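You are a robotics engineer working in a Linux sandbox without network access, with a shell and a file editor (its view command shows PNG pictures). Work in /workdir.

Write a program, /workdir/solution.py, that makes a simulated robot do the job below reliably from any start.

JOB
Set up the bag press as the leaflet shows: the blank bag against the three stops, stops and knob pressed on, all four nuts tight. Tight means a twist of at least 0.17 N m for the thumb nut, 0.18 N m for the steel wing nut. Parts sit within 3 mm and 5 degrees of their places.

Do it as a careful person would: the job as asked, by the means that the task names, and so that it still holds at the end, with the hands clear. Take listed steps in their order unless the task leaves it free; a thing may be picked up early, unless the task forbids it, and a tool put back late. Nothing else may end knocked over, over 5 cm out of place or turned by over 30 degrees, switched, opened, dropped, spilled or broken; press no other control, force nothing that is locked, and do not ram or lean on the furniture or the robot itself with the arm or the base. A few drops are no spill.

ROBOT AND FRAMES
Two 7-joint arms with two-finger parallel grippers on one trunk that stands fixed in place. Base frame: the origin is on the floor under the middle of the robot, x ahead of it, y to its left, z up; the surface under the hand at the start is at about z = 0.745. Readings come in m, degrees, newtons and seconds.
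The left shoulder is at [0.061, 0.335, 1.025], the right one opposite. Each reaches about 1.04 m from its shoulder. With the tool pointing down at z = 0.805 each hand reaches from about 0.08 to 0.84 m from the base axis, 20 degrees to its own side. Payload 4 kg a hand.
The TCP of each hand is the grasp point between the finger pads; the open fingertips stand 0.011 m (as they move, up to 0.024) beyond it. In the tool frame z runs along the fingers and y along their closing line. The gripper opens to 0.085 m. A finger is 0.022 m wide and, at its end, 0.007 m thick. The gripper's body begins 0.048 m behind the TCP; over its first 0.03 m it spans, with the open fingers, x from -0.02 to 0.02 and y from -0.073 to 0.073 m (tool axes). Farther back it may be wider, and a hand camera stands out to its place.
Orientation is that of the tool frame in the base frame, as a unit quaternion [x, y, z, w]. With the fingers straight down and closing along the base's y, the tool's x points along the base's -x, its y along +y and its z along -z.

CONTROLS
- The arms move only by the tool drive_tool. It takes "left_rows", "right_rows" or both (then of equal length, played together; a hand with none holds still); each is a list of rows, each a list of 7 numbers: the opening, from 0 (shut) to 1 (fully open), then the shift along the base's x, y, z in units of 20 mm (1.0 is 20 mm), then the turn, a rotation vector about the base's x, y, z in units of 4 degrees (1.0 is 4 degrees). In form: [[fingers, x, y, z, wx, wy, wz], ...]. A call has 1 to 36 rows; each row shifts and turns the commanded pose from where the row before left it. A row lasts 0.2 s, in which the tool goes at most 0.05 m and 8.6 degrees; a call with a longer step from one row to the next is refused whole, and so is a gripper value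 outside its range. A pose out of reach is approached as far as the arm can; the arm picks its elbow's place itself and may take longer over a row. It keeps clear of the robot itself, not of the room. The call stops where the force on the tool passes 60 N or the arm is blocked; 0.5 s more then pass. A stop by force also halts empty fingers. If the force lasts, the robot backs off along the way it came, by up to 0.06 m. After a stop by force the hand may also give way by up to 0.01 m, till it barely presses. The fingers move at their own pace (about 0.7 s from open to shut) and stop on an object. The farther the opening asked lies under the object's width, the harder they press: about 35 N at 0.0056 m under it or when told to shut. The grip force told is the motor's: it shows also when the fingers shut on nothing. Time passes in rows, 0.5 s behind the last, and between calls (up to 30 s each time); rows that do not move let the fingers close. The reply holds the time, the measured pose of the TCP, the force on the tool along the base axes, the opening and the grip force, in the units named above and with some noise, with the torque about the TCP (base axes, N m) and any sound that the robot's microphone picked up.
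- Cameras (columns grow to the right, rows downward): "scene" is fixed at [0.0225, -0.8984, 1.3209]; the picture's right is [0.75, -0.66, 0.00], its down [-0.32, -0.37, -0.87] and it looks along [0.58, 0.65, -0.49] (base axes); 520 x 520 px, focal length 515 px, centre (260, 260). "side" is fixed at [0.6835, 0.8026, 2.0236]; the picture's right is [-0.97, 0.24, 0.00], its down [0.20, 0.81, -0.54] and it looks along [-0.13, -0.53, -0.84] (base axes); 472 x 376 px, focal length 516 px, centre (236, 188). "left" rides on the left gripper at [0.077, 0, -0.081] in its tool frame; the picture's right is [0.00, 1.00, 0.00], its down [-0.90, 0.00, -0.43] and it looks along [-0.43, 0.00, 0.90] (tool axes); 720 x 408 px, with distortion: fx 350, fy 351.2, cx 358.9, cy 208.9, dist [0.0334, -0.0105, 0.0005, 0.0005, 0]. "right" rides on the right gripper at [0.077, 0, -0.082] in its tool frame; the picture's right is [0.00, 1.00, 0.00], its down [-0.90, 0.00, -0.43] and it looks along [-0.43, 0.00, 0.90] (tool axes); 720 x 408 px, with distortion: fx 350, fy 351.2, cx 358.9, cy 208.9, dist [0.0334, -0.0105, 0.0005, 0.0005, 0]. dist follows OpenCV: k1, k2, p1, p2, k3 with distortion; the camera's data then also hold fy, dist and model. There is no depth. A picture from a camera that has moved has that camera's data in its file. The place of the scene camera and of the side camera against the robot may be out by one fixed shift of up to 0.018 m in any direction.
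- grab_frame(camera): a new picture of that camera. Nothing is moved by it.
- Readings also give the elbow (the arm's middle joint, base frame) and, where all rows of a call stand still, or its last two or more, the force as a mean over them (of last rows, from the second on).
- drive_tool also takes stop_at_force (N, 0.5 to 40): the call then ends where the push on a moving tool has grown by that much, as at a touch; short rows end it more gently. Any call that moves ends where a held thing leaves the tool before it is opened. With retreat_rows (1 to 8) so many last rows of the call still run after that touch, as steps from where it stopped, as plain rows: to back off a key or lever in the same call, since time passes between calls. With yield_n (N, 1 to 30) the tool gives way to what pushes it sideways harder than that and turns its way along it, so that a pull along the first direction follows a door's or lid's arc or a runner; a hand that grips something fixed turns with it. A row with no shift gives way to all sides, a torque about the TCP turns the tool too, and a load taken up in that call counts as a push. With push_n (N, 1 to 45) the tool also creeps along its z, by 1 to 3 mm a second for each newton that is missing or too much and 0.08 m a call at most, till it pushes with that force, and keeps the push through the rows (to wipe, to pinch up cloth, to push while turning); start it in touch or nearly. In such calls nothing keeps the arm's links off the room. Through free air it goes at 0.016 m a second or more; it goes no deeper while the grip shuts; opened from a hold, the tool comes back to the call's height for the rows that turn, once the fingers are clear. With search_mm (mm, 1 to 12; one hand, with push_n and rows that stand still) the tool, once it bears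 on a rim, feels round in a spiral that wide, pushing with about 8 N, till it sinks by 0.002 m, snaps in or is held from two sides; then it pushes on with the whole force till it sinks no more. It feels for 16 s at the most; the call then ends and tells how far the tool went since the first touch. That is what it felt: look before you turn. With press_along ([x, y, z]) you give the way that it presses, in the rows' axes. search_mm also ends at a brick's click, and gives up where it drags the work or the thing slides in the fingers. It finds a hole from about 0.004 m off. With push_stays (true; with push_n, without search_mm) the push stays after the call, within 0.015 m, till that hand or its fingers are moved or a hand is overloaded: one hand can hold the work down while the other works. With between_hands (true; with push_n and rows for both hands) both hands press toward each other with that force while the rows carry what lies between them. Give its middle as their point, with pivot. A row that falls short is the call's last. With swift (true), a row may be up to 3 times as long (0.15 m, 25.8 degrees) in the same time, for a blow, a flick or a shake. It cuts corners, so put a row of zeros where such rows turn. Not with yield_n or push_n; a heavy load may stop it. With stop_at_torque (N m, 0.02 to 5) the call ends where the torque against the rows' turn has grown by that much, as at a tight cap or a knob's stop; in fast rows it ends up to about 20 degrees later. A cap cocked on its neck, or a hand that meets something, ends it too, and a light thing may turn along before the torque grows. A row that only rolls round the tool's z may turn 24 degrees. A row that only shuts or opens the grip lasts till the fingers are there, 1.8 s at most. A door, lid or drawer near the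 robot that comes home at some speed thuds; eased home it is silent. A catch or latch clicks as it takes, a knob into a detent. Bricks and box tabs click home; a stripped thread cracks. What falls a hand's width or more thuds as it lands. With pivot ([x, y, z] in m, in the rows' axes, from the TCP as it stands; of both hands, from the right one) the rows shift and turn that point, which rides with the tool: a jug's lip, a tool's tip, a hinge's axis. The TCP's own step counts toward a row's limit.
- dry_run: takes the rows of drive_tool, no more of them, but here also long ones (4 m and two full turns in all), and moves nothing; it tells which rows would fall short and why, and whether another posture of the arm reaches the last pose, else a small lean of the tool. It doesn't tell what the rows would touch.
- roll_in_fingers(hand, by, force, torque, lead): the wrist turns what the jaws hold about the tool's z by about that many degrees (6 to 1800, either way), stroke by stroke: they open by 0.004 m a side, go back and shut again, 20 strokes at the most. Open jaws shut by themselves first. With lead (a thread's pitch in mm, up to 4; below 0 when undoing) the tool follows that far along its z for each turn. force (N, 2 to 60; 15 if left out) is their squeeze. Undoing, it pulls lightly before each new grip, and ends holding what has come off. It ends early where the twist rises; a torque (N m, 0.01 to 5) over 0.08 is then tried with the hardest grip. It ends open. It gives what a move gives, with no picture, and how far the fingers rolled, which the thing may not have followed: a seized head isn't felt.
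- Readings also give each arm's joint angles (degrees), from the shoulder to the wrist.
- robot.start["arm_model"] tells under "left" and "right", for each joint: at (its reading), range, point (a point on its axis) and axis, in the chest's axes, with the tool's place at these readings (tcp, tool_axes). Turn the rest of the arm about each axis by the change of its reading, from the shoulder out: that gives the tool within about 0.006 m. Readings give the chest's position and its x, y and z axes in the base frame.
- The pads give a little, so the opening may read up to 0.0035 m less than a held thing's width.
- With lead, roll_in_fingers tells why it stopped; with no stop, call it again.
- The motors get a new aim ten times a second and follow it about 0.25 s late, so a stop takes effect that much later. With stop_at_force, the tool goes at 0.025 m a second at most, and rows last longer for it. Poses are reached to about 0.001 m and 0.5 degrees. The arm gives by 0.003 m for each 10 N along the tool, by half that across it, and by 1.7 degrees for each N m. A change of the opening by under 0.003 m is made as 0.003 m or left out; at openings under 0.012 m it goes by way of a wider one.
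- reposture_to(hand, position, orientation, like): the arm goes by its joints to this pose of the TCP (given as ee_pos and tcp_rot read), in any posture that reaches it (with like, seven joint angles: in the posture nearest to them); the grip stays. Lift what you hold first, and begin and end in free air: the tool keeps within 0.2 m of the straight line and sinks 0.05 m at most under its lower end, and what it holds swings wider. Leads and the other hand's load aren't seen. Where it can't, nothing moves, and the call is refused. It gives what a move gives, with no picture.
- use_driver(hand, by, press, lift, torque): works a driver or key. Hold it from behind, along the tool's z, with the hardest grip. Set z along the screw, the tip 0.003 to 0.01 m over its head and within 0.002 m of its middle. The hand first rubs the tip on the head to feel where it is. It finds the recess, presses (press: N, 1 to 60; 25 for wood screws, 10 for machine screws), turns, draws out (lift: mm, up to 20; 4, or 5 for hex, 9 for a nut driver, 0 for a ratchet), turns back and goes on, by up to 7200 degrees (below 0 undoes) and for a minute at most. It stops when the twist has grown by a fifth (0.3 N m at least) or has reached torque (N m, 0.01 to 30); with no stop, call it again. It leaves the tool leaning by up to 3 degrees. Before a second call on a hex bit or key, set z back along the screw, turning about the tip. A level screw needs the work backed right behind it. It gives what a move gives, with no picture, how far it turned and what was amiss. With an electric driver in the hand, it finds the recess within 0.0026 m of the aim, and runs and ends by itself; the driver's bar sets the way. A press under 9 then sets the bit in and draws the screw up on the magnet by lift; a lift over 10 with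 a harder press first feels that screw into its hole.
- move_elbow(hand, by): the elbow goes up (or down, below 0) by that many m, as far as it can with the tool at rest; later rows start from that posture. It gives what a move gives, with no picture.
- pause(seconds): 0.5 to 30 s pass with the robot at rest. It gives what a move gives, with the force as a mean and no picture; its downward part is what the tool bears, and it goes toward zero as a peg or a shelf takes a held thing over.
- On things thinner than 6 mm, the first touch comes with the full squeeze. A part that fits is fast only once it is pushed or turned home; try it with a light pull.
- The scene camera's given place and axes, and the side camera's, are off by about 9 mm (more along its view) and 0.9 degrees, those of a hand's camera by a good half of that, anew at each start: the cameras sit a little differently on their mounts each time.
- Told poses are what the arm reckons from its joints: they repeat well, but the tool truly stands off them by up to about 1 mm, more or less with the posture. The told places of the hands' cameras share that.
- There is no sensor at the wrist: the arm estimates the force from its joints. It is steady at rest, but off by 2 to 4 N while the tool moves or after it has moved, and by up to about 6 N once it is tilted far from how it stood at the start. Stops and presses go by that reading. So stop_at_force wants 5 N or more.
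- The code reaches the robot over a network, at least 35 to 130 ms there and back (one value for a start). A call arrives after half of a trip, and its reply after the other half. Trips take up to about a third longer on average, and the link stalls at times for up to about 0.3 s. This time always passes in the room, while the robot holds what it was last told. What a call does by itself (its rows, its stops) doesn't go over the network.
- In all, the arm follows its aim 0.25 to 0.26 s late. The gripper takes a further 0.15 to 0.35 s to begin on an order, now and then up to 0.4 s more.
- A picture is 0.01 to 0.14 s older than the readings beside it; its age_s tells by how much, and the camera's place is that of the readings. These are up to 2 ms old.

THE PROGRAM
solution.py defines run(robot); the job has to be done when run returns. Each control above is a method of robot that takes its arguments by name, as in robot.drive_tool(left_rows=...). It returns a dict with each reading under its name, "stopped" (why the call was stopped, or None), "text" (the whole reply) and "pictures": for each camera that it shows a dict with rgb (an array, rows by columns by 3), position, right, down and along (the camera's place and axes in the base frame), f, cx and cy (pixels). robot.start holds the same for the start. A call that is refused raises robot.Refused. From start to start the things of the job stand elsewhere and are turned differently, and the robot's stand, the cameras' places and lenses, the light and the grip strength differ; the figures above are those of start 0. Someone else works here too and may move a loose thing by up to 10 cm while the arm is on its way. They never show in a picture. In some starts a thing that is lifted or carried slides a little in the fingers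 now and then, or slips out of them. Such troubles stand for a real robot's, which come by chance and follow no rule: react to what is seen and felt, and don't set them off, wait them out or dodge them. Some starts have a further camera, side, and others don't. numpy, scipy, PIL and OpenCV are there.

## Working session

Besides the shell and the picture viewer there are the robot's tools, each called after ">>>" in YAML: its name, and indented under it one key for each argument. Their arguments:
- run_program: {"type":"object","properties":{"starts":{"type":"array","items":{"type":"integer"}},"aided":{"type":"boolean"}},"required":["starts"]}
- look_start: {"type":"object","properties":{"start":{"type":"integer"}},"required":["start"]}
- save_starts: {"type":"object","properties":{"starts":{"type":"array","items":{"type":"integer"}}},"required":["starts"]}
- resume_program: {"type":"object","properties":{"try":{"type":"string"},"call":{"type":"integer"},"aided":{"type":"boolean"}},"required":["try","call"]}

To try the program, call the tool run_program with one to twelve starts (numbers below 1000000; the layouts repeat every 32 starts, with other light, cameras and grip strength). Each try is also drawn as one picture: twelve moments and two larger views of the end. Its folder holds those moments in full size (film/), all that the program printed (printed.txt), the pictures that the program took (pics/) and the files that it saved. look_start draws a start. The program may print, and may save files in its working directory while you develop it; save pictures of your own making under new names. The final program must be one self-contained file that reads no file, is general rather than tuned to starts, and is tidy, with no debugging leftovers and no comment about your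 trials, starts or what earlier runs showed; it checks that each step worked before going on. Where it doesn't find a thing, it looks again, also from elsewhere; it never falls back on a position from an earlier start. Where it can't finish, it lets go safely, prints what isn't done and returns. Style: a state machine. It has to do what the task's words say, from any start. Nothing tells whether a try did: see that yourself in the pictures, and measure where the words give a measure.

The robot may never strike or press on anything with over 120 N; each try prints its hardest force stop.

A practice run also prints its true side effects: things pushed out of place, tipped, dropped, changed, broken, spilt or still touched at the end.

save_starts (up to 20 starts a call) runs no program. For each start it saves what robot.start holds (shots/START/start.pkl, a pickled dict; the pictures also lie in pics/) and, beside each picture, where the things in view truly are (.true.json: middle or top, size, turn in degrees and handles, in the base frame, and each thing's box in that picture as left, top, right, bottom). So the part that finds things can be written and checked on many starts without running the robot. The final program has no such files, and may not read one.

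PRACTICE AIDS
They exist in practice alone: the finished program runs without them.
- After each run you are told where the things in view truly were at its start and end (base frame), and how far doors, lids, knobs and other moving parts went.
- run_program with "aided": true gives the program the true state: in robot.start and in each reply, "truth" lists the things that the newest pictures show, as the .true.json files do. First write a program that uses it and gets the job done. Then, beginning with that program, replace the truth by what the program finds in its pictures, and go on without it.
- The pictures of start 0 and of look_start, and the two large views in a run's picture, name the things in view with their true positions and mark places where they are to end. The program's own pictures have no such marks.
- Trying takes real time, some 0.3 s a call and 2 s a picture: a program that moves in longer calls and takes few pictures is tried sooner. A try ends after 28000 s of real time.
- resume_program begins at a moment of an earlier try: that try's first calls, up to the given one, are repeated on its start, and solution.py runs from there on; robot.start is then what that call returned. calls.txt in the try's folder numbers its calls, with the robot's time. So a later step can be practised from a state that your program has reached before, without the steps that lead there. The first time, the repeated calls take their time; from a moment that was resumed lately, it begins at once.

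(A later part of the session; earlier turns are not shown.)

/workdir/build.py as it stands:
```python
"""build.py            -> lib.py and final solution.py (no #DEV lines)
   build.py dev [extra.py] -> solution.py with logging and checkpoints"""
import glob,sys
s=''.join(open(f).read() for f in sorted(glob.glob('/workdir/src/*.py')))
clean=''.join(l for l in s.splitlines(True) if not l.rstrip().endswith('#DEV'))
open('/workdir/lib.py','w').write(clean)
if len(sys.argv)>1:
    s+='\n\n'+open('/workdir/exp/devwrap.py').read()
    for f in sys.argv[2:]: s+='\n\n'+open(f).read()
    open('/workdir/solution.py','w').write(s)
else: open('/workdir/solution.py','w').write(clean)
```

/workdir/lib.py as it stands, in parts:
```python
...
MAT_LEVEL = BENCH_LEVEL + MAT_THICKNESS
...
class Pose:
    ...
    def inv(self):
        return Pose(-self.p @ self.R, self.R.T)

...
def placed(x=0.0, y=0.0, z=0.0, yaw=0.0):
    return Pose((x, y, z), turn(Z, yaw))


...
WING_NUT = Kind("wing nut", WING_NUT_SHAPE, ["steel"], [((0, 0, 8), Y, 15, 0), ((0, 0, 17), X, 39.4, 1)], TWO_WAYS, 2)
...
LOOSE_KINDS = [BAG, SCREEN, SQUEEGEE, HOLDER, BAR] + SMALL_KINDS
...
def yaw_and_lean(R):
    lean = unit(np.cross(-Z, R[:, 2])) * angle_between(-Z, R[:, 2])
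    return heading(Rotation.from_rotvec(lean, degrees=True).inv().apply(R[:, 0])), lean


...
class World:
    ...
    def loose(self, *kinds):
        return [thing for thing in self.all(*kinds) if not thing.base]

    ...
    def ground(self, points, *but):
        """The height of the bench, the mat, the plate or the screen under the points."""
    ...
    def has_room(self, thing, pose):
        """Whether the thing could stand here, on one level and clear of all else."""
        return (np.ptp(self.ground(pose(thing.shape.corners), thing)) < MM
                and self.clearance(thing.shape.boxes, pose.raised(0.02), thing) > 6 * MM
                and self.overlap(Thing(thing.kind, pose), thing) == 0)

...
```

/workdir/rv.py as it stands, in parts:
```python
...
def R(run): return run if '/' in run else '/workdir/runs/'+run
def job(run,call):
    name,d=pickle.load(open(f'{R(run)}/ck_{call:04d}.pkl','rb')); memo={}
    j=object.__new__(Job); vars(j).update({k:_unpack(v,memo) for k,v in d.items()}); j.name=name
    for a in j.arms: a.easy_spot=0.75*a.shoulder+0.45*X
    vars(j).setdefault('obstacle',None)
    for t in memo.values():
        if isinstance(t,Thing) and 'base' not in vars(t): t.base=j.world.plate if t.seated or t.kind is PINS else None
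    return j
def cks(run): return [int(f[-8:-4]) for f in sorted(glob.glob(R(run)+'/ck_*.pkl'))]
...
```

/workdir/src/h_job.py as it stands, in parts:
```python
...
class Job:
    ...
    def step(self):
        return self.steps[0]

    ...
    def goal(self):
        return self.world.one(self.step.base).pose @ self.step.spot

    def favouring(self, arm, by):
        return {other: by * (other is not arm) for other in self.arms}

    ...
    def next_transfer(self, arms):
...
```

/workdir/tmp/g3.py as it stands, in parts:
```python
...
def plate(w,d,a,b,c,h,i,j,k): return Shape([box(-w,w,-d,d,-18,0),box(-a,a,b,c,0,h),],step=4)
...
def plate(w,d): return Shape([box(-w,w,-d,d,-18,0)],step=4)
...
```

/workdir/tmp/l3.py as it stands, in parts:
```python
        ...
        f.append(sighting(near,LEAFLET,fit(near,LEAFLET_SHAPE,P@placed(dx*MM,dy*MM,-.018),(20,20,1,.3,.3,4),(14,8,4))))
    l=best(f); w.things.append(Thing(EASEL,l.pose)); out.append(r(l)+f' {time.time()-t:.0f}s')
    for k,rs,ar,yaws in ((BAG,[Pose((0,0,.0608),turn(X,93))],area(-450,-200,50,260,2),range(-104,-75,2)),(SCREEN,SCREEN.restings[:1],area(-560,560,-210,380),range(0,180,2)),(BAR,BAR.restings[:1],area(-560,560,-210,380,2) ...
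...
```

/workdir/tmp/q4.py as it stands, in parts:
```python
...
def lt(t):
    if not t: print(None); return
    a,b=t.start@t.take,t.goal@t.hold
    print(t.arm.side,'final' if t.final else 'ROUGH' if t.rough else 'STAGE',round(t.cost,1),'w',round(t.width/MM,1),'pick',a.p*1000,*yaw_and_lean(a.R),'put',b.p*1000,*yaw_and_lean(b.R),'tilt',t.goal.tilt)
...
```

View /workdir/runs/035_start242/film.png

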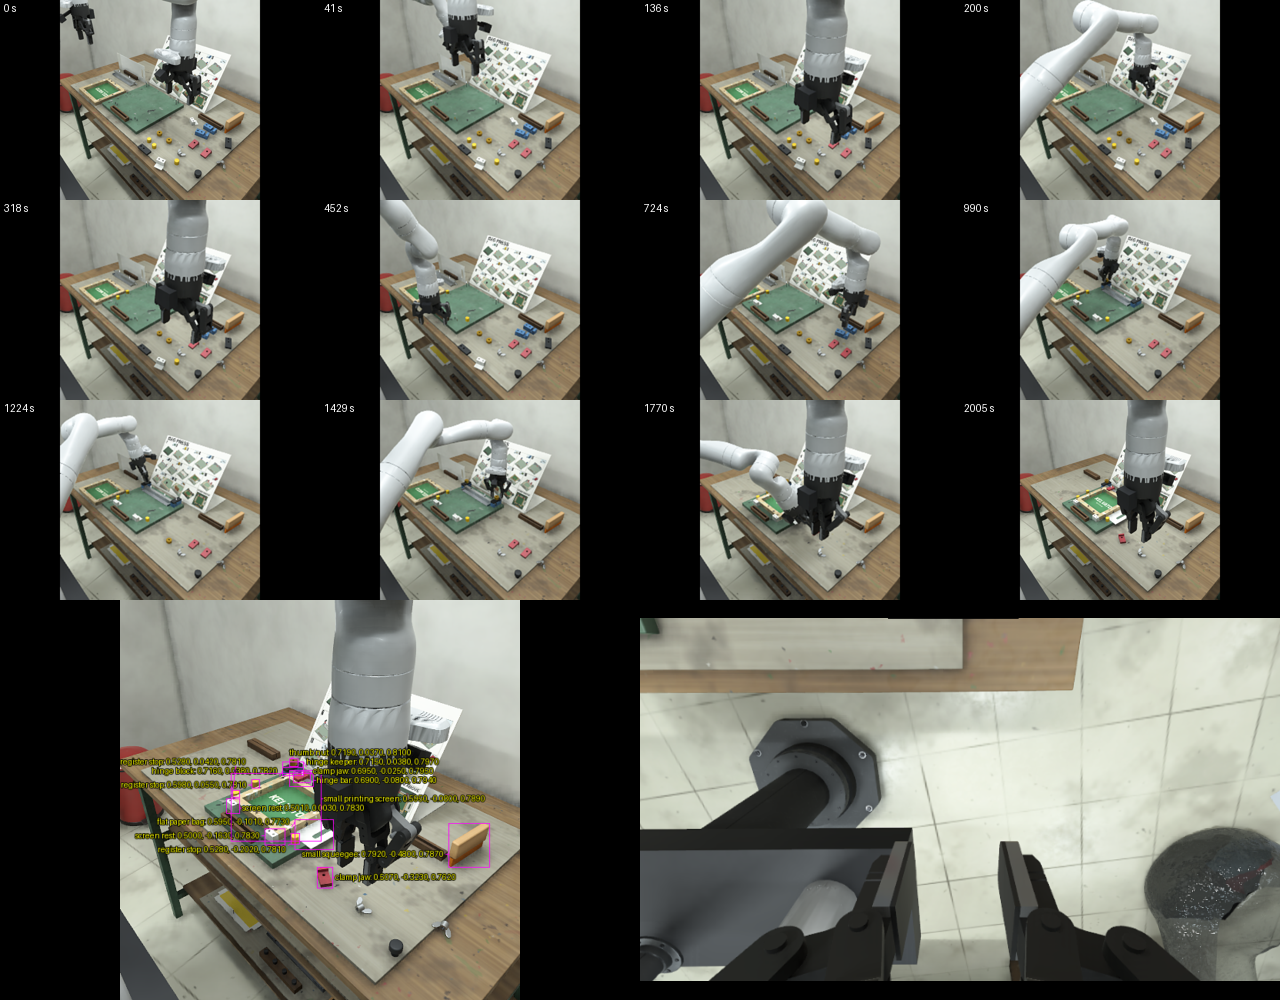

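```bash
cd /workdir && sed -n 1,355p src/g_plan.py
```

```text
# ---------------------------------------------------------------- planning ways and looks

SIGHT = np.array([-np.sin(np.radians(19)), 0, np.cos(np.radians(19))])


def route(world, arm, goal, load=None):
    """Waypoints from the arm's aim to the goal that keep the hand and its load clear of everything, or None."""
    hand = hand_boxes(max(arm.opening, arm.asked_opening), min(arm.opening, arm.asked_opening))

    def clearance(pose):
        if load is None:
            return world.clearance(hand, pose)
        return min(world.clearance(hand, pose, load), world.clearance(load.shape.boxes, pose @ load.in_hand, load))

    def above(pose, z, back):
        p = np.r_[pose.p[:2] + back * unit(arm.shoulder + 0.3 * X - pose.p)[:2], max(z, pose.p[2])]
        return Pose(p, pose.R)

    start = arm.aim
    ends = [(end.p, clearance(end)) for end in (start, goal)]
    enough = min(0.018, 0.005 + 0.08 * distance(start, goal))
    ways = [[goal]] + [[above(start, z, back), above(goal, z, back), goal]
                       for z in (0.84, 0.87, 0.91, 0.96, 1.02, 1.08) for back in (0, 0.06, 0.15)]
    for way in ways:
        poses = [pose for pose, _ in arm.course(way, 0.015, 6)]
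        spans = arm.posture(np.array([pose.p for pose in poses]), np.array([pose.R for pose in poses]))[0]
        if 0.25 < spans.min() and spans.max() < 0.73 and all(
                clearance(pose) >= min(enough, *(gap - MM + 0.2 * np.linalg.norm(pose.p - p) for p, gap in ends)) for pose in poses):
            return way
    return None


def viewpoint(world, arm, target, span, yaw=None, *but, along=Z):
    """A pose of the tool from which its camera sees the target, or None: about this far off, with this yaw, along this line."""
    options = []
    for new_yaw, tip, more in itertools.product(range(-180, 180, 15), (-20, -10, 0, 10, 20), (0, 0.04, 0.1)):
        for away in (0, 12, 24, 36):
            outward = np.cross(unit((target - arm.shoulder) * (1, 1, 0)), Z)
            R = turn(outward, away) @ turn(Z, new_yaw) @ turn(Y, -tip) @ DOWN
            turned = abs(wrap(new_yaw - (arm.yaw if yaw is None else yaw))) / (150 if yaw is None else 20)
            options.append((target - R @ (CAMERA_PLACE + (span + more) * SIGHT), R, turned + abs(tip) / 30 + away / 15 + more / 0.04))
    p, R, cost = map(np.array, zip(*options))
    cost += arm.strain(p, R) + 5 * ramp(np.abs(R @ SIGHT @ along), 0.6, 0.25)
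    around = target + box(-12, 12, -12, 12, 0, 5) * MM
    for i in np.argsort(cost)[:min(400, np.isfinite(cost).sum())]:
        pose = Pose(p[i], R[i])
        if world.clearance(hand_boxes(FULL_OPENING), pose, enough=0.03) >= 0.025 and not any(
                thing.shape.hides(thing.pose.inv(around), thing.pose.inv(pose(CAMERA_PLACE))).any()
                for thing in world.others(*but) if thing.shape.radius > 0.05 and thing.shape.gaps(thing.pose.inv([target]))[0] > 0.02):
            return pose
    return None


# ---------------------------------------------------------------- planning grasps

PLAY = 5 * MM
HOVER = 0.05
# Ways to open the fingers round a thing, the roomiest first: play on each side, shift along the closing line, and a cost.
GAPES = [(PLAY, 0, 0), (3 * MM, 0, 0.7), (3.5 * MM, 2 * MM, 1.5), (3.5 * MM, -2 * MM, 1.5)]


def footing(kind, grasps, pose, level, easy_lean):
    """By grasp and by the thing's symmetry: what the tool's lean costs; infinite where the hand would meet this level."""
    p, R = grasps.at([pose @ same for same in kind.same])
    lean = np.degrees(np.arccos(np.clip(-R[..., 2, 2], -1, 1)))
    cost = np.where((lean < 2.6 * easy_lean) & (np.abs(R[..., 2, 1]) < 0.5), (lean / easy_lean) ** 2, np.inf)
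    for width in np.unique(grasps.width):
        chosen = np.isfinite(cost) & (grasps.width == width)[:, None]
        heights = p[chosen][:, 2:] + R[chosen][:, 2] @ box_corners(hand_boxes(width + 2 * PLAY, width)).T - level
        cost[chosen] += np.where((heights[:, :48].min(1) > 1.4 * MM) & (heights[:, 48:].min(1) > 8 * MM), 0, np.inf)
    return cost


def way_out(tool):
    """The direction nearest to upward in which the fingers can leave what lies between them."""
    return unit(Z - tool.R[:, 1] * tool.R[2, 1])


def roomiest_gape(world, tool, width, *but):
    """How the fingers can open at this pose and leave it: (play, shift, cost), with an infinite cost if they cannot."""
    for play, shift, cost in GAPES:
        boxes, pose = hand_boxes(width + 2 * play, width), tool.shifted(shift * tool.R[:, 1])
        body = world.clearance(boxes[6:], pose, *but) - 4 * MM
        if body < -2 * MM:
            break
        gap = min(body, world.clearance(boxes[:6], pose, *but))
        if gap > 0.7 * MM:
            gap = min(gap, *(world.clearance(boxes, pose.shifted(rise * way_out(pose)), *but) for rise in (0.012, 0.03)))
        if gap > 0.7 * MM:
            return play, shift, cost + ramp(gap, 4 * MM, MM)
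    return 0.0, 0.0, np.inf


def steadiness(kind, resting):
    """How steadily the thing stands like this: the width of its foot against its height."""
    corners = resting(kind.shape.corners)
    foot = corners[corners[:, 2] < 0.3 * MM, :2]
    return min(np.ptp(foot @ turn(Z, yaw)[:2, 0]) for yaw in range(0, 180, 10)) / corners[:, 2].max()


class End:
    """One end of a transfer: what each grasp costs an arm with the thing at this pose."""

    def __init__(self, world, arm, thing, grasps, pose, cost, rise=HOVER):
        self.world, self.arm, self.thing, self.grasps = world, arm, thing, grasps
        self.poses = [pose @ same for same in thing.kind.same]
        self.cost, self.gapes = cost.copy(), {}
        rows, columns = np.nonzero(np.isfinite(cost))
        rotations = np.array([pose.R for pose in self.poses])[columns]
        p = np.array([pose.p for pose in self.poses])[columns] + np.einsum("nij,nj->ni", rotations, grasps.p[rows])
        R = rotations @ grasps.R[rows]
        self.cost[rows, columns] += np.maximum(arm.strain(p, R), arm.strain(p + rise * Z, R))

    def best(self, grasp):
        """The thing's pose that suits the grasp best, with the fingers' play and shift there."""
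        column = self.cost[grasp].argmin()
        return self.poses[column], *self.gapes[grasp, column]

    def check(self, grasp):
        """Charges the grasp for how near the hand comes to other things; tells whether that was known already."""
        column = self.cost[grasp].argmin()
        if (grasp, column) in self.gapes:
            return True
        tool = self.poses[column] @ self.grasps[grasp]
        *self.gapes[grasp, column], cost = roomiest_gape(self.world, tool, self.grasps.width[grasp], self.thing)
        self.cost[grasp, column] += cost
        return False


@dataclasses.dataclass
class Transfer:
    """How an arm takes a thing from one pose to another; `take` and `hold` are the tool's poses in the thing's frame."""
    arm: Arm
    start: Pose
    goal: Pose
    take: Pose
    hold: Pose
    width: float
    first_opening: float
    last_opening: float
    cost: float
    final: bool = True
    rough: bool = False


def grasp_costs(start, goal):
    return start.grasps.cost + start.cost.min(1) + goal.cost.min(1)


def cheapest_transfer(start, goal, limit=np.inf):
    """The cheapest transfer between two ends of one arm, or None if there is none under the limit."""
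    while True:
        total = grasp_costs(start, goal)
        grasp = total.argmin()
        if total[grasp] >= limit:
            return None
        if start.check(grasp) and goal.check(grasp):
            (first, play, shift), (last, last_play, last_shift) = start.best(grasp), goal.best(grasp)
            width = goal.grasps.width[grasp]
            return Transfer(start.arm, first, last, start.grasps[grasp] @ Pose(shift * Y), goal.grasps[grasp], width,
                            start.grasps.width[grasp] + 2 * play, width + 2 * (last_play - abs(last_shift)), total[grasp])


def turns_of(kind, resting, step):
    """The resting in all its distinct turns about the upright."""
    period = 360 // sum(angle_between(same.R @ resting.R[2], resting.R[2]) < 1 for same in kind.same)
    return [placed(yaw=yaw) @ resting for yaw in range(0, period, step)]


def detours(kind, footings, goal_footing, toll):
    """For each resting, about what it costs to reach the goal from it by setting the thing down at least once more."""
    def between(a, b):
        return (kind.holds.cost + a.min(1) + b.min(1)).min()

    hops = np.array([[between(a, b) for b in footings] for a in footings]) + toll + 1
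    onward = np.array([between(a, goal_footing) for a in footings])
    for _ in range(2):
        onward = np.minimum(onward, (hops + onward).min(1))
    return (hops + onward).min(1)


def plan_transfer(world, arms, thing, goal, entry, toll):
    """The next transfer on the thing's cheapest way to the goal; every setting down on the way costs the toll."""
    kind = thing.kind
    start_footing = footing(kind, kind.takes, thing.pose, thing.pose(thing.shape.corners)[:, 2].min(), 30)
    goal_footing = footing(kind, kind.holds, goal, PLATE_LEVEL, 15)
    starts = [End(world, arm, thing, kind.takes, thing.pose, start_footing + bias) for arm, bias in arms.items()]
    goals = [End(world, arm, thing, kind.holds, goal, goal_footing, entry + 0.02) for arm in arms]
    chosen, least = None, 21 + 3 * toll
    for start, end in zip(starts, goals):
        transfer = cheapest_transfer(start, end, least)
        if transfer:
            chosen, least = transfer, transfer.cost
    if least < toll + 1 or kind is BAG:
        return chosen

    footings = [footing(kind, kind.holds, resting, 0, 30) + 1.5 * ramp(steadiness(kind, resting), 0.3, 0.05) for resting in kind.restings]
    rest_costs, options = detours(kind, footings, goal_footing, toll), []
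    wishes = [thing.place, (0.5, 0)] + [arm.easy_spot for arm in arms]
    for spot, (resting, stand, detour) in itertools.product(world.free_spots(thing, wishes), zip(kind.restings, footings, rest_costs)):
        if np.isfinite(start_footing.min(1) + stand.min(1)).any():
            for way in turns_of(kind, resting, 30):
                stages = [End(world, arm, thing, kind.holds, way.shifted(spot), stand) for arm in arms]
                onward = min(detour, *(grasp_costs(stage, end).min() for stage, end in zip(stages, goals)))
                options += [(grasp_costs(start, stage).min() + toll + onward, onward, start, stage, stages, detour)
                            for start, stage in zip(starts, stages)]
    for bound, onward, start, stage, stages, detour in sorted(options, key=lambda option: option[0])[:150]:
        if bound >= least - 0.2:
            break
        if world.has_room(thing, stage.poses[0]):
            transfer = cheapest_transfer(start, stage, least - toll - onward)
            if transfer:
                limit = min(detour, least - toll - transfer.cost)
                nexts = [cheapest_transfer(a, b, limit) for a, b in zip(stages, goals)]
                total = transfer.cost + toll + min([detour] + [onward.cost for onward in nexts if onward])
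                if total < least:
                    chosen, least, transfer.final = transfer, total, False
    return chosen


def plan_moving_aside(world, arms, thing):
    """A transfer that sets the thing down on a free spot, lying as it does now; or None."""
    kind, resting, transfers = thing.kind, nearest_resting(thing.kind, thing.pose)[0], []
    start_footing = footing(kind, kind.takes, thing.pose, thing.pose(thing.shape.corners)[:, 2].min(), 30)
    stand = footing(kind, kind.holds, resting, 0, 30)
    for arm, bias in arms.items():
        start = End(world, arm, thing, kind.takes, thing.pose, start_footing + bias)
        spot = world.free_spots(thing, [arm.easy_spot], MAT_LEVEL)[0]
        transfers += [cheapest_transfer(start, End(world, arm, thing, kind.holds, way.shifted(spot), stand), 12)
                      for way in turns_of(kind, resting, 30) if world.has_room(thing, way.shifted(spot))]
    return min((dataclasses.replace(transfer, final=False) for transfer in transfers if transfer), key=lambda it: it.cost, default=None)


def rough_grips(thing):
    """All level closing lines across the thing, whatever its faces, and across the bar's studs: (cost, the tool's pose, the width)."""
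    points = thing.pose(thing.shape.points)
    for part in [points] + [thing.pose(stud * MM) for stud in BAR_PINS if thing.kind is BAR]:
        low, size = part.min(0), np.ptp(part, axis=0)
        for yaw, lean in itertools.product(range(0, 360, 15), (0, 15, -15, 20, -20, 30, -30, 45, -45)):
            R = turn(Z, yaw) @ turn(Y, lean) @ DOWN
            for share, ahead in itertools.product((0.15, 0.35, 0.5, 0.6), (-12, -6, 0, 6, 12)):
                tips = low + size * (0.5, 0.5, share) + ahead * MM * unit(R[:, 0] * (1, 1, 0)) + 6 * MM * abs(R[2, 0]) * Z
                local = (points - tips) @ R
                across = local[(np.abs(local[:, 0]) < 11 * MM) & (local[:, 2] < -MM), 1]
                width = np.ptp(across) if len(across) > 5 else 0
                if 5 * MM < width < 0.07:
                    tool = Pose(tips + R @ (0, across.min() + width / 2, -fingertip(width)), R)
                    yield abs(ahead) / 6 + 3 * share + abs(lean) / 30 + width / 0.02 + 2 * (part is not points), tool, width


def plan_rough_transfer(world, arms, thing):
    """For a thing that no proper grasp reaches: a transfer that carries it, as it lies, to a freer spot; or None."""
    grips, options, goals = list(rough_grips(thing)), [], {}
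    p, R = np.reshape([tool.p for _, tool, _ in grips], (-1, 3)), np.reshape([tool.R for _, tool, _ in grips], (-1, 3, 3))
    foot = np.r_[thing.place[:2], thing.pose(thing.shape.corners)[:, 2].min()]
    for arm, bias in arms.items():
        strains = np.maximum(arm.strain(p, R), arm.strain(p + HOVER * Z, R))
        options += [(cost + bias + strain, arm, tool, width) for (cost, tool, width), strain in zip(grips, strains) if strain < np.inf]
        spot = world.free_spots(thing, [arm.easy_spot], PLATE_LEVEL if thing.kind is BAR else MAT_LEVEL)[0]
        ways = [thing.pose.turned(turn(Z, yaw), foot).shifted(spot - foot) for yaw in sorted(range(-120, 121, 15), key=abs)]
        goals[arm] = [way for way in ways if distance(way, thing.pose) > 0.05 and world.has_room(thing, way)]
    for cost, arm, tool, width in sorted(options, key=lambda option: option[0]):
        if box_gaps(tool.inv(thing.pose(thing.shape.points)), hand_boxes(width + 2 * PLAY)).min() > 2 * MM:
            (play, shift, extra), hold = roomiest_gape(world, tool, width, thing), thing.pose.inv @ tool
            for goal in goals[arm] * bool(extra < np.inf):
                put = goal @ hold
                if arm.strain(put.p, put.R) < 2 and roomiest_gape(world, put, width, thing)[0] == PLAY:
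                    return Transfer(arm, thing.pose, goal, hold @ Pose(shift * Y), hold, width, width + 2 * play, width + 2 * PLAY,
                                    cost + extra, False, True)
    return None


def plan_righting(world, arms, nut):
    """For a wing nut that lies flat: a transfer by its wing tips that stands it up so far that it drops onto its foot; or None.

    The fingers brush the ground with their corners; the lower a wing tip lies, the less they may lean.
    """
    tips = nut.pose(np.array([(-19.7, 0, 18), (19.7, 0, 18)]) * MM)
    width, floor = np.linalg.norm((tips[1] - tips[0])[:2]), world.ground(tips)[tips[:, 2].argmin()]
    across = unit((tips[1] - tips[0]) * (1, 1, 0))
    ahead = np.cross(Z, across) * np.sign(np.cross(Z, across) @ nut.pose.R[:, 2])
    height, options = tips[:, 2].min() + 1.6 * MM - floor, []
    for arm, bias in arms.items():
        spots = world.free_spots(nut, [nut.place, arm.easy_spot], MAT_LEVEL)
        for lean, short, spot, yaw in itertools.product((6, 10, 14, 20, 26, 32), (0, 8, 16, 20, 24), spots, range(-150, 181, 30)):
            R = turn(Z, heading(ahead)) @ turn(Y, lean) @ DOWN
            tool = Pose(np.r_[tips.mean(0)[:2], floor - MM] + 3 * MM * ahead - R @ (11 * MM, 0, fingertip(width)), R)
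            overlap, swing = (3 * MM * ahead - height * Z) @ R[:, 2], nut.pose.tilt - short
            goal = Pose(R=turn(Z, yaw) @ turn(np.cross(ahead, Z), swing) @ nut.pose.R)
            goal = goal.shifted(spot - goal(nut.shape.corners)[:, 2].min() * Z)
            put = goal @ nut.pose.inv @ tool
            options.append((bias + 12 * ramp(overlap, 4 * MM, 0) + (lean / 30) ** 2 + (short / 16) ** 2 + ((swing - lean) / 58) ** 4
                            + abs(yaw) / 180 + np.linalg.norm(spot - nut.place) / 0.3
                            + arm.strain(tool.p, tool.R) + arm.strain(put.p, put.R), arm, tool, goal))
    for cost, arm, tool, goal in sorted((option for option in options if option[0] < np.inf), key=lambda option: option[0])[:300]:
        (play, shift, extra), hold = roomiest_gape(world, tool.raised(4 * MM), width, nut), nut.pose.inv @ tool
        if extra < np.inf and roomiest_gape(world, goal @ hold, width, nut)[0] == PLAY:
            return Transfer(arm, nut.pose, goal, hold @ Pose(shift * Y), hold, width, width + 2 * play, width + 2 * PLAY, cost + extra, False)
    return None


def plan_putting_aside(world, arm, thing):
    """A pose in which the arm can set down the thing as it now holds it, or None."""
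    options = []
    hand = hand_boxes(arm.opening + 2 * PLAY, arm.opening)
    for spot, resting, same, yaw in itertools.product(world.free_spots(thing, [thing.place, arm.easy_spot]),
                                                      thing.kind.restings, thing.kind.same, range(0, 360, 30)):
        pose = placed(*spot, yaw) @ resting @ same
        tool = pose @ thing.in_hand.inv
        lean = angle_between(tool.R[:, 2], -Z)
        if lean < 70:
            options.append((lean / 20 + np.linalg.norm(spot - thing.place) / 0.2 + arm.strain(tool.p, tool.R), pose))
    for cost, pose in sorted(options, key=lambda option: option[0]):
        if np.isfinite(cost) and world.has_room(thing, pose) and world.clearance(hand, pose @ thing.in_hand.inv, thing) > 0.3 * MM:
            return pose
    return None


# ---------------------------------------------------------------- planning presses and strokes

def fingertip_stance(world, arms, point, *but, reach=np.zeros(3)):
    """An arm and a pose at which its shut fingertips stand on the point, or None; they can go on by `reach`, flat side first."""
    options, yaws = [], heading(reach) + np.array([90, -90]) if reach.any() else range(0, 360, 15)
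    for (arm, bias), yaw, lean in itertools.product(arms.items(), yaws, (0, 12, -12, 22, -22, 32, -32, 42, -42)):
        R = turn(Z, yaw) @ turn(Y, lean) @ DOWN
        corner = np.array([6.35 * MM * np.sign(-R[2, 0]) * (lean != 0), 0, fingertip(0) - 4.65 * MM])
        p = point + 4.65 * MM * Z - R @ corner
        strain = arm.strain(np.array([p, p + reach, p + 0.03 * Z]), np.array([R] * 3)).max()
        options.append((bias + strain + (lean / 22) ** 2 + abs(wrap(yaw - arm.yaw)) / 360, arm, Pose(p, R)))
    for cost, arm, pose in sorted(options, key=lambda option: option[0]):
        if np.isfinite(cost) and all(world.clearance(hand_boxes(0), pose.shifted(shift + 4 * MM * Z), *but) > 3 * MM
                                     for shift in (0 * reach, reach)):
            return arm, pose
    return None


def hover_pose(world, arm, thing, tool, landmarks):
    """A pose near this one of the tool from which its camera sees most of the landmarks past the held thing."""
    ahead = unit(tool.R[:, 0] * (1, 1, 0))
    hand, options = hand_boxes(arm.opening), [(0.0, tool)]
    for (back, aside), rise in itertools.product(((0.05, 0), (0.03, 0), (0, 0), (0.02, 0.07), (0.02, -0.07), (-0.04, 0.05), (-0.04, -0.05)),
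                                                 (0, 0.03, 0.07)):
        pose = tool.shifted(-back * ahead + aside * np.cross(Z, ahead) + rise * Z)
        held, eye = pose @ thing.in_hand, pose(CAMERA_PLACE)
        if arm.strain(pose.p, pose.R) < np.inf and min(world.clearance(hand, pose, thing), world.clearance(thing.shape.boxes, held, thing)) > 0.01:
            sight = pose.inv(landmarks) - CAMERA_PLACE
            shown = (np.abs(np.degrees(np.arctan2(-sight[:, 0], sight[:, 2])) - 25) < 27) & (np.abs(sight[:, 1]) < 0.9 * sight[:, 2])
            for shape, at in ((thing.shape, held), (finger_shape(round(arm.opening / MM)), pose)):
                shown &= ~shape.hides(at.inv(landmarks), at.inv(eye), 3 * MM)
            options.append(((shown * unit(eye - landmarks)[:, 2] / np.linalg.norm(sight, axis=1)).sum(), pose))
    return max(options, key=lambda option: option[0])[1]
```

```bash
cd /workdir && sed -n 57,112p src/b_shapes.py; sed -n 60,141p src/b_things.py
```

```text
MAT_SHAPE = Shape([box(-468.5, 468.5, -282.5, 282.5, -9, 0)], step=8)
LEAFLET_SHAPE = Shape([np.array([(x, y + dy, z) for x in (-210, 210) for y, z in ((0, 3), (148, 259)) for dy in (0, 1)])], step=6)
EASEL_SHAPE = Shape([np.array([(x, y, z) for x in (-210, 210) for y, z in ((-2, 0), (148, 260), (200, 260), (200, 0))])], step=6)

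# The hand, in the tool's frame.
DOWN = np.diag([1.0, -1.0, -1.0])
FULL_OPENING = 0.085
CAMERA_PLACE = np.array([0.077, 0, -0.081])
SHOULDER = np.array([0.061, 0.335, 1.025])
UPPER_ARM, FOREARM, WRIST_BEHIND = 0.42, 0.3143, 0.3095
PALM = [(-19, 19, -42, 42, -100, -47), (-38, 38, -38, 38, -330, -98), (35, 101, -15, 15, -122, -80),
        (-55, -30, -15, 15, -122, -80), (35, 83, -50, 50, -165, -139), (-55, 55, -55, 55, -365, -255)]


def fingertip(opening):
    """How far the fingertips stand beyond the TCP."""
    return (np.sqrt(57.2 ** 2 - (opening / MM / 2 - 6.5) ** 2) - 33.0) * MM


def hand_boxes(opening, least=None):
    """Boxes (x0, x1, y0, y1, z0, z1) round the hand as it shuts from this opening to the least: fingers first."""
    least = opening if least is None else least
    f, g, tip = least / MM / 2, opening / MM / 2, fingertip(least) / MM
    half = [(-7.5, 7.5, f, g + 6.5, tip - 38, tip), (-11, 11, f, g + 6.5, tip - 38, tip - 2),
            (-10, 10, g + 6.5, g + 13.5, tip - 38, tip - 6.5), (-19, 19, f - 2, g + 34, -100, tip - 36),
            (-14, 14, 0, max(68, g + 34), -100, tip - 62)]
    mirrored = [[b, (b[0], b[1], -b[3], -b[2], b[4], b[5])] for b in half]
    return np.array([b for pair in mirrored for b in pair] + PALM) * MM


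def box_corners(boxes):
    return boxes[:, list(itertools.product((0, 1), (2, 3), (4, 5)))].reshape(-1, 3)


def box_gaps(points, boxes):
    """How far each point lies outside the nearest box."""
    points = points[..., None, :]
    outside = np.maximum(np.maximum(boxes[:, 0::2] - points, points - boxes[:, 1::2]), 0)
    return np.sqrt((outside * outside).sum(-1).min(-1))


@functools.cache
def pad_shape(opening_mm):
    """Both finger pads: a carrier with a layer of rubber on it."""
    g, tip = opening_mm / 2, fingertip(opening_mm * MM) / MM
    edge = [(6.35 + 4.65 * np.cos(a), tip - 4.65 + 4.65 * np.sin(a)) for a in np.linspace(0, np.pi / 2, 5)] + [(11, tip - 37.1)]
    edge += [(-x, z) for x, z in edge]
    return Shape([slab(edge, side * (g + inner), side * (g + outer))
                  for side in (1, -1) for inner, outer in ((0.1, 1.45), (1.65, 6.65))])


@functools.cache
def finger_shape(opening_mm):
    """All of the fingers that the hand's own camera can see."""
    boxes = hand_boxes(opening_mm * MM)[4:8] / MM
    return Shape([p / MM for p in pad_shape(opening_mm).pieces] + [box(*b) for b in boxes], step=20)

    def takes(self):
        return Grasps(self, True) if any(self.skews) else self.holds

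    def leanings(self):
        """All the other ways in which it may lie when something props it up."""
        return self.lying(unit(np.random.default_rng(0).normal(size=(300, 3))), 24)


class Grasps:
    """All poses of the tool, in a thing's frame, at which the fingers hold one of its pinches, or else take it."""

    def __init__(self, kind, taking):
        found = []
        for middle, axis, width, cost in kind.pinches:
            across, middle = Z if axis[2] == 0 else np.cross(axis, X), np.array(middle) * MM
            for side, angle, depth in itertools.product((1, -1), range(0, 360, 5), (0, 2.5, 5, 8, 11)):
                along = turn(axis, angle) @ -across
                tool = Pose(middle + (depth * MM - fingertip(width * MM)) * along, np.c_[np.cross(side * axis, along), side * axis, along])
                if box_gaps(tool.inv(kind.shape.points[::2]), hand_boxes((width + 4) * MM)).min() > 1.2 * MM:
                    for skew in kind.skews:
                        pose = tool.turned(turn(tool.R[:, 0], skew * taking), middle)
                        found.append((pose.p, pose.R, (width + abs(skew * taking) / 3) * MM, cost + 1.2 * ((depth - 9) / 9) ** 2 + abs(skew) / 6))
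        self.p, self.R, self.width, self.cost = map(np.array, zip(*found))

    def __getitem__(self, index):
        return Pose(self.p[index], self.R[index])

    def at(self, poses):
        """The tool's places and rotations, by grasp and by pose of the thing."""
        p, R = np.array([pose.p for pose in poses]), np.array([pose.R for pose in poses])
        return p + np.einsum("sij,gj->gsi", R, self.p), R @ self.R[:, None]


class Thing:
    def __init__(self, kind, pose, rating=0.0):
        self.kind, self.shape, self.pose, self.rating = kind, kind.shape, pose, rating
        self.base = self.in_hand = None
        self.evidence, self.troubles = 0.0, 0

    @property
    def place(self):
        return self.pose(self.shape.centre)

    @property
    def telling_line(self):
        """The line of sight that shows how it lies: the two ends of a stop differ only by a hole, and the bag is thin."""
        return self.pose.R[:, 2] if self.kind in (STOP, BAG) else Z


PLATE = Kind("plate", PLATE_SHAPE, ["green", "wood"])
PINS = Kind("plate's pins", PINS_SHAPE, [None])
MAT = Kind("mat", MAT_SHAPE, ["plain"])
LEAFLET = Kind("leaflet", LEAFLET_SHAPE, ["plain"])
EASEL = Kind("leaflet's easel", EASEL_SHAPE, [None])
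HOLDER = Kind("holder", HOLDER_SHAPE, ["wood"])
BAG_STAND = Kind("bag's stand", BAG_STAND_SHAPE, ["wood"])
STOP = Kind("stop", STOP_SHAPE, ["yellow"], [((0, 0, 10), X, 18, 0)], ROUND, 3)
REST = Kind("rest", REST_SHAPE, ["white"], [((0, 0, 13), X, 32, 0), ((0, 0, 13), Y, 16, 0.2), ((0, 0, 11), Z, 22, 0.5)], count=2)
BLOCK = Kind("hinge block", BLOCK_SHAPE, ["blue"],
             [((0, 6, 12), X, 24, 0), ((0, -2.5, 12), Y, 56, 0.6), ((0, 7, 10.5), Z, 21, 0.5)], count=2)
BAR = Kind("hinge bar", BAR_SHAPE, ["plain"], [((0, 8, 14), Y, 16, 0), ((0, 8, 11), Z, 22, 0.5)], skews=(0, -6, 6, -12, 12, -16, 16))
KEEPER = Kind("keeper", KEEPER_SHAPE, ["black"],
              [((0, 7, 4.5), X, 24, 0), ((0, -12, 4.5), X, 24, 0.5), ((0, -3, 4.5), Y, 56, 0.6), ((0, -3, 4.5), Z, 9, 0.5)],
              [Pose(), Pose((0, 0, 9 * MM), turn(Y, 180))], 2)
THUMB_NUT = Kind("thumb nut", THUMB_NUT_SHAPE, ["yellow"], [((0, 0, 10.6), X, 23.4, 0)], ROUND, 2)
BAG = Kind("bag", BAG_SHAPE, ["plain"], [((x, 47, 0.5), Z, 4, abs(x) / 150) for x in (-80, -40, 0, 40)], skews=(0, -4, 4, -8, 8))
SCREEN = Kind("screen", SCREEN_SHAPE, ["wood"] * 4 + ["green", None],
              [((-90, 0, 12), X, 20, 0), ((90, 0, 12), X, 20, 0), ((0, 85, 12), Y, 20, 0.3)])
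JAW = Kind("jaw", JAW_SHAPE, ["red"], [((0, -2, 4.2), X, 24, 0), ((0, -6, 4.2), Y, 40, 0.6), ((0, -10, 4.2), Z, 8.3, 0.5)], count=2)
WING_NUT = Kind("wing nut", WING_NUT_SHAPE, ["steel"], [((0, 0, 8), Y, 15, 0), ((0, 0, 17), X, 39.4, 1)], TWO_WAYS, 2)
KNOB = Kind("knob", KNOB_SHAPE, ["black"], [((0, 0, 19), X, 24, 0)], ROUND)
SQUEEGEE = Kind("squeegee", SQUEEGEE_SHAPE, ["wood", "orange"],
                [((0, 0, 55), Y, 17.2, 0), ((40, 0, 50), Y, 17.2, 0.7), ((25, 0, 32.8), Z, 65.6, 0.5)], TWO_WAYS)
SMALL_KINDS = [STOP, REST, BLOCK, KEEPER, THUMB_NUT, JAW, WING_NUT, KNOB]
LOOSE_KINDS = [BAG, SCREEN, SQUEEGEE, HOLDER, BAR] + SMALL_KINDS


def lookalikes(tone):
    return [kind for kind in SMALL_KINDS if kind.tone == tone or {kind.tone, tone} == {"white", "steel"}]
```

```bash
cd /workdir && cat tmp/t2.py; echo ------; cat tmp/q4.py; echo -----; sed -n 1,60p src/b_things.py; grep -n "^class Shape" -A95 src/a_geom.py; sed -n 44,48p src/b_shapes.py
```

```text
from q4 import *
def fix(j):
    for a in j.arms: a.missed=[]
    j.lost=None; return j
j=fix(job('032_start175',cks('032_start175')[-1])); arms={a:0 for a in j.arms}
bar=j.world.one(BAR); print(bar.place,bar.pose.yaw,j.world.one(BAG).place)
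t=time.time(); tr=plan_rough_transfer(j.world,arms,bar); lt(tr); print(time.time()-t)
if tr: print('goal',j.world.plate.pose.inv(tr.goal.p)*1000,tr.goal.yaw,tr.hold.p*1000)
for run in ('029_start128','029_start129','029_start132','029_start133','029_start149','029_start151','030_start130','030_start142','031_start161','031_start180','032_start160','032_start163','032_start171','032_start175','027_start106','027_start108','027_start113'):
    j=fix(job(run,cks(run)[0])); arms={a:0 for a in j.arms}
    j.world.forget(*j.world.all(*[k for k in SMALL_KINDS if k not in (WING_NUT,KNOB)]))
    for n in j.world.all(WING_NUT):
        if n.pose.tilt>10:
            t=time.time(); print(run[-3:],n.pose.R[2],n.place,end=' '); j.thing=n; j.steps=[s for s in leaflet_steps() if s.kind is WING_NUT]; lt(j.next_transfer(arms)); print('   ',round(time.time()-t,1))
------
from rv import *
import time,lib
lib.log=lambda *a:None
def lt(t):
    if not t: print(None); return
    a,b=t.start@t.take,t.goal@t.hold
    print(t.arm.side,'final' if t.final else 'ROUGH' if t.rough else 'STAGE',round(t.cost,1),'w',round(t.width/MM,1),'pick',a.p*1000,*yaw_and_lean(a.R),'put',b.p*1000,*yaw_and_lean(b.R),'tilt',t.goal.tilt)
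if __name__=='__main__':
  run='029_start132'
  j=job(run,38); V=j.world.dress([view(j,run,*p,0.085) for p in pics(run,4,38)],*j.world.things); t=time.time()
  print(j.world.plate_near(V,j.world.plate.pose).pose.p*1000,time.time()-t)
  j=job(run,82); V=[view(j,run,*p,0.085) for p in pics(run,82,86)]; t=time.time(); j.world.track_plate(V); print(j.world.plate.pose.p*1000,time.time()-t)
  j=job('029_start151',105); o=j.world.nearest_obstacle(j.thing); print(o.kind.name); arms={a:0 for a in j.arms}
  lt(plan_rough_transfer(j.world,arms,o)); j.world.forget(o); t=time.time(); lt(j.next_transfer(arms)); print(time.time()-t)
  for n in j.world.all(WING_NUT): t=time.time(); print(n.pose.R[2]); lt(plan_righting(j.world,arms,n)); print(time.time()-t)
  for run,c in (('029_start128',38),('029_start129',38),('029_start132',38),('029_start133',38),('029_start149',38)):
    j=job(run,cks(run)[0]); arms={a:0 for a in j.arms}
    for n in j.world.all(WING_NUT):
        if abs(n.pose.R[2,1])>.6: print(run,n.pose.R[2],n.place); lt(plan_righting(j.world,arms,n) or plan_rough_transfer(j.world,arms,n))
-----


# ---------------------------------------------------------------- kinds of things

ROUND = [placed(yaw=yaw) for yaw in range(0, 360, 15)]
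TWO_WAYS = [Pose(), placed(yaw=180)]


class Kind:
    """A kind of thing: its shape, its pieces' colours, and the motions that leave it the same.

    A pinch is a way to grip it: the middle between the pads, the closing line, the width (mm) and a cost.
    The fingers may take it askew by one of its skews; it then swings square to them as it is lifted.
    """

    def __init__(self, name, shape, tones, pinches=(), same=(Pose(),), count=1, skews=(0,)):
        self.name, self.shape, self.pinches, self.same, self.count, self.skews = name, shape, pinches, same, count, skews
        self.tone = tones[0]
        self.spots = [(tone, *self._face_spots(piece))
                      for tone, piece in zip(itertools.chain(tones, itertools.repeat(tones[-1])), shape.pieces) if tone]

    def _face_spots(self, piece):
        """Points spread over a piece's bare faces, with their normals."""
        hull, random = ConvexHull(piece), np.random.default_rng(0)
        a, b, c = piece[hull.simplices].transpose(1, 0, 2)
        area = np.linalg.norm(np.cross(b - a, c - a), axis=1)
        face = random.choice(len(area), int(np.clip(area.sum() / (8 * MM) ** 2, 6, 80)), p=area / area.sum())
        points = np.einsum("nk,nkd->nd", random.dirichlet((1, 1, 1), len(face)), piece[hull.simplices[face]])
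        normals = hull.equations[face, :3]
        bare = ~self.shape.contains(points + 0.2 * MM * normals)
        for centre, _, radius in self.shape.marks:
            bare &= np.linalg.norm(points - centre, axis=1) > radius + MM
        return points[bare], normals[bare]

    def lying(self, downs, apart):
        """It on the level z = 0 with its middle over the origin, once for each distinct one of its own directions down."""
        found = []
        for down in downs:
            if all(angle_between(same.R @ down, -pose.R[2]) > apart for same in self.same for pose in found):
                R = Rotation.align_vectors([-Z], [down])[0].as_matrix()
                found.append(Pose(np.r_[-(R @ self.shape.centre)[:2], -(self.shape.corners @ R[2]).min()], R))
        return found

    def restings(self):
        """The ways in which it stays lying on a level surface; upright comes first."""
        low, high = self.shape.corners.min(0), self.shape.corners.max(0)
        inside = low + (high - low) * np.random.default_rng(0).random((4000, 3))
        corners = self.shape.corners - inside[self.shape.contains(inside)].mean(0)
        downs = []
        for *down, height in sorted(np.unique(ConvexHull(corners).equations.round(6), axis=0), key=lambda plane: plane[2]):
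            foot = self.lying([np.array(down)], 0)[0].R @ corners[corners @ down + height > -0.05 * MM].T
            if ConvexHull(foot[:2].T, qhull_options="QJ").equations[:, 2].max() < 0.03 * height:
                downs.append(np.array(down))
        return self.lying(downs, 9)

    def holds(self):
        return Grasps(self, False)

121:class Shape:
122-    """A union of convex pieces (corners in mm) whose edges are rounded by the fillet, with round marks on its faces."""
123-
124-    def __init__(self, pieces, marks=(), step=1.5, fillet=0.0):
125-        self.pieces = [np.asarray(p) * MM for p in pieces]
126-        self.marks, self.fillet = marks, fillet * MM
127-        self.corners = np.vstack(self.pieces)
128-        self.centre = (self.corners.min(0) + self.corners.max(0)) / 2
129-        self.radius = np.linalg.norm(self.corners - self.centre, axis=1).max()
130-        self.boxes = np.array([np.c_[p.min(0), p.max(0)].ravel() for p in self.pieces])
131-        hulls = [ConvexHull(p) for p in self.pieces]
132-        self.planes = [np.unique(h.equations.round(7), axis=0) for h in hulls]
133-        rows = [row for h in hulls for row in self._creases(h, step * MM)]
134-        rows = np.array(rows)
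135-        rows = rows[self._is_crease(rows[:, :3], rows[:, 3:6], rows[:, 6:9])]
136-        rings = [row for mark in marks for row in self._ring(*mark)]
137-        self.is_mark = np.arange(len(rows) + len(rings)) >= len(rows)
138-        rows = np.vstack([rows] + rings)
139-        self.points, self.tangents, self.n1, self.n2 = (rows[:, i:i + 3] for i in (0, 3, 6, 9))
140-        self.weights = rows[:, 12] / (step * MM)
141-        self.smooth = ((self.n1 * self.n2).sum(1) > np.cos(np.radians(35))) & ~self.is_mark
142-
143-    @staticmethod
144-    def _creases(hull, step):
145-        for i, (face, neighbours) in enumerate(zip(hull.simplices, hull.neighbors)):
146-            for k, j in enumerate(neighbours):
147-                n1, n2 = hull.equations[i, :3], hull.equations[j, :3]
148-                if j > i and n1 @ n2 < 0.9999:
149-                    a, b = hull.points[np.delete(face, k)]
150-                    length = np.linalg.norm(b - a)
151-                    count = max(1, round(length / step))
152-                    for s in (np.arange(count) + 0.5) / count:
153-                        yield np.r_[a + s * (b - a), (b - a) / length, n1, n2, length / count]
154-
155-    def _is_crease(self, points, tangents, normals):
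156-        """Drops edges that are buried, or are mere seams between two pieces."""
157-        across = np.cross(tangents, normals)
158-        filled = np.zeros(len(points))
159-        for a in np.radians(np.arange(7.5, 360, 15)):
160-            filled += self.contains(points + 0.1 * MM * (np.cos(a) * normals + np.sin(a) * across))
161-        owners = sum((points @ p[:, :3].T + p[:, 3]).max(1) < 0.02 * MM for p in self.planes)
162-        return (owners == 1) | ((filled != 12) & (filled != 24))
163-
164-    @staticmethod
165-    def _ring(centre, normal, radius):
166-        u = unit(np.cross(normal, (0.6, 0.7, 0.4)))
167-        v = np.cross(normal, u)
168-        for a in np.arange(16) * np.pi / 8:
169-            out = np.cos(a) * u + np.sin(a) * v
170-            yield np.r_[centre + radius * out, np.cross(normal, out), normal, normal, 1.5 * MM]
171-
172-    def gaps(self, points):
173-        """About how far the points lie outside; below zero inside."""
174-        return np.min([(points @ p[:, :3].T + p[:, 3]).max(1) for p in self.planes], 0)
175-
176-    def contains(self, points, margin=0.0):
177-        return self.gaps(points) < margin
178-
179-    def hides(self, points, eye, margin=-0.05 * MM):
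180-        """Which of the points this shape hides from the eye (both in its own frame)."""
181-        hidden = np.zeros(len(points), bool)
182-        for p in self.planes:
183-            here = points @ p[:, :3].T + p[:, 3] - margin
184-            rate = p[:, :3] @ eye + p[:, 3] - margin - here
185-            t = -here / np.where(np.abs(rate) < 1e-12, 1e-12, rate)
186-            enter = np.where(rate < 0, t, 0).max(1)
187-            leave = np.where(rate >= 0, t, 1).min(1)
188-            hidden |= np.maximum(enter, 0) < np.minimum(leave, 1)
189-        return hidden
190-
191-    def visible(self, eye):
192-        """The edge points that show as edges from the eye: their indices, and where on the fillet they show."""
193-        sight = unit(eye - self.points)
194-        a, b = (sight * self.n1).sum(1), (sight * self.n2).sum(1)
195-        shown = np.flatnonzero(np.where(self.smooth, a * b < 0, np.maximum(a, b) > np.where(self.is_mark, 0.3, 0.02)))
196-        shown = shown[~self.hides(self.points[shown], eye)]
197-        n1, n2, a, b = self.n1[shown], self.n2[shown], a[shown, None], b[shown, None]
198-        outward = unit(np.where(a * b < 0, np.abs(b) * n1 + np.abs(a) * n2, n1 + n2))
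199-        return shown, self.points[shown] + self.fillet * (outward - (n1 + n2) / (1 + (n1 * n2).sum(1, keepdims=True)))
200-
201-
202-# ---------------------------------------------------------------- pictures
203-
204-EDGE_CONTRAST = 0.06
205-
206-
207-def slope_field(image, covered):
208-    """Edge strength from 0 to 1, with twice the edge's direction as its phase."""
209-    image = np.log(image.astype(np.float32) + 20)
210-    square = -((cv2.Sobel(image, -1, 0, 1, scale=0.25) + 1j * cv2.Sobel(image, -1, 1, 0, scale=0.25)) ** 2).mean(2)
211-    return square / (np.abs(square) + (2 * EDGE_CONTRAST) ** 2) * cv2.erode(covered.astype(np.float32), np.ones((3, 3)))
212-
213-
214-class View:
215-    """A picture with its camera; `mount` corrects the camera's told place and `grey` its colour cast."""
216-
JAW_SHAPE = Shape([box(-12, 12, -26, 14, 0, 8.3), box(-12, 12, 8.6, 14, -8.3, 0)], bores([(0, 0)], 0, 8.3, 3.3))
WING_NUT_SHAPE = Shape([lathe([(7.5, 0), (7.5, 12)]), slab(WING, -1.7, 1.7), slab([(-x, z) for x, z in WING], -1.7, 1.7)],
                       bores([(0, 0)], 0, 12, 3))
KNOB_SHAPE = Shape([lathe([(10, 12), (12, 14), (12, 23.7), (11.3, 25.3), (9.7, 26)]), lathe([(7, 0), (7, 12)])],
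                   [disc((0, 0, 0), -Z, 3)])
```

```bash
cd /workdir && cat > tmp/d1.py <<'E'
"""drop simulation: d1.py run kinds..."""
from q4 import *
import sys
def at_step(run,kind):
    last=None
    for c in cks(run):
        j=job(run,c)
        if j.name=='choose' and j.steps and j.step.kind is kind: last=j; break
    return last
def simulate(j,thing,verbose=False):
    out=[]; j.thing=thing; j.step.stagings=0; j.obstacle=None; arm=j.arms[1]
    for n in range(7):
        t=j.next_transfer(j.favouring(arm,2 if n else 0.3))
        if verbose: lt(t)
        if not t: return out+['NONE']
        arm=t.arm; a,b=t.start@t.take,t.goal@t.hold
        out.append(f"{t.arm.side[0]}{'F' if t.final else 'R' if t.rough else 'S'}{t.cost:.0f}({np.linalg.norm(yaw_and_lean(a.R)[1]):.0f},{np.linalg.norm(yaw_and_lean(b.R)[1]):.0f})")
        if t.final: return out
        thing.pose=t.goal; j.step.stagings+=1
        if thing.kind is WING_NUT and 5<thing.pose.tilt<30: thing.pose=placed(*thing.pose.p[:2],MAT_LEVEL,thing.pose.yaw)
    return out+['LOOP']
if __name__=='__main__':
  run=sys.argv[1]; rng=np.random.default_rng(int(sys.argv[2]))
  for kind in [k for k in LOOSE_KINDS if k.name.replace(' ','_') in sys.argv[3:]]:
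    j=at_step(run,kind); w=j.world
    thing=w.loose(kind)[0]; home=thing.place
    for i,resting in enumerate(kind.restings):
      for rep in range(2):
        for _ in range(500):
            p=home+rng.uniform(0,1)*(j.goal.p-home)+rng.normal(0,.03,3); p[2]=w.ground(p[None],thing)[0]
            pose=placed(*p,rng.uniform(0,360))@resting
            if w.has_room(thing,pose): break
        else: print('no room'); continue
        thing.pose=pose; t=time.time(); pp=w.plate.pose.inv(p)*1000
        print(kind.name,i,np.round(resting.R[2],2),pp.round(),' '.join(simulate(j,thing)),f'{time.time()-t:.0f}s',flush=True)
E
cd tmp; python3 ../build.py dev >/dev/null; cd ..; (PYTHONPATH=/workdir:/workdir/tmp OMP_NUM_THREADS=1 timeout 560 python3 tmp/d1.py 035_start230 1 stop rest hinge_block keeper > tmp/o1.txt 2>&1 &) ; PYTHONPATH=/workdir:/workdir/tmp OMP_NUM_THREADS=1 timeout 560 python3 tmp/d1.py 035_start230 1 thumb_nut jaw wing_nut knob squeegee hinge_bar > tmp/o2.txt 2>&1; sleep 5; cat tmp/o1.txt tmp/o2.txt
```

```text
Traceback (most recent call last):
  File "/workdir/tmp/d1.py", line 2, in <module>
    from q4 import *
  File "/workdir/tmp/q4.py", line 1, in <module>
    from rv import *
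  File "/workdir/rv.py", line 3, in <module>
    import lib; from lib import *
    ^^^^^^^^^^
  File "/workdir/lib.py", line 12, in <module>
    import cv2
ModuleNotFoundError: No module named 'cv2'
Traceback (most recent call last):
  File "/workdir/tmp/d1.py", line 2, in <module>
    from q4 import *
  File "/workdir/tmp/q4.py", line 1, in <module>
    from rv import *
  File "/workdir/rv.py", line 3, in <module>
    import lib; from lib import *
    ^^^^^^^^^^
  File "/workdir/lib.py", line 12, in <module>
    import cv2
ModuleNotFoundError: No module named 'cv2'
```

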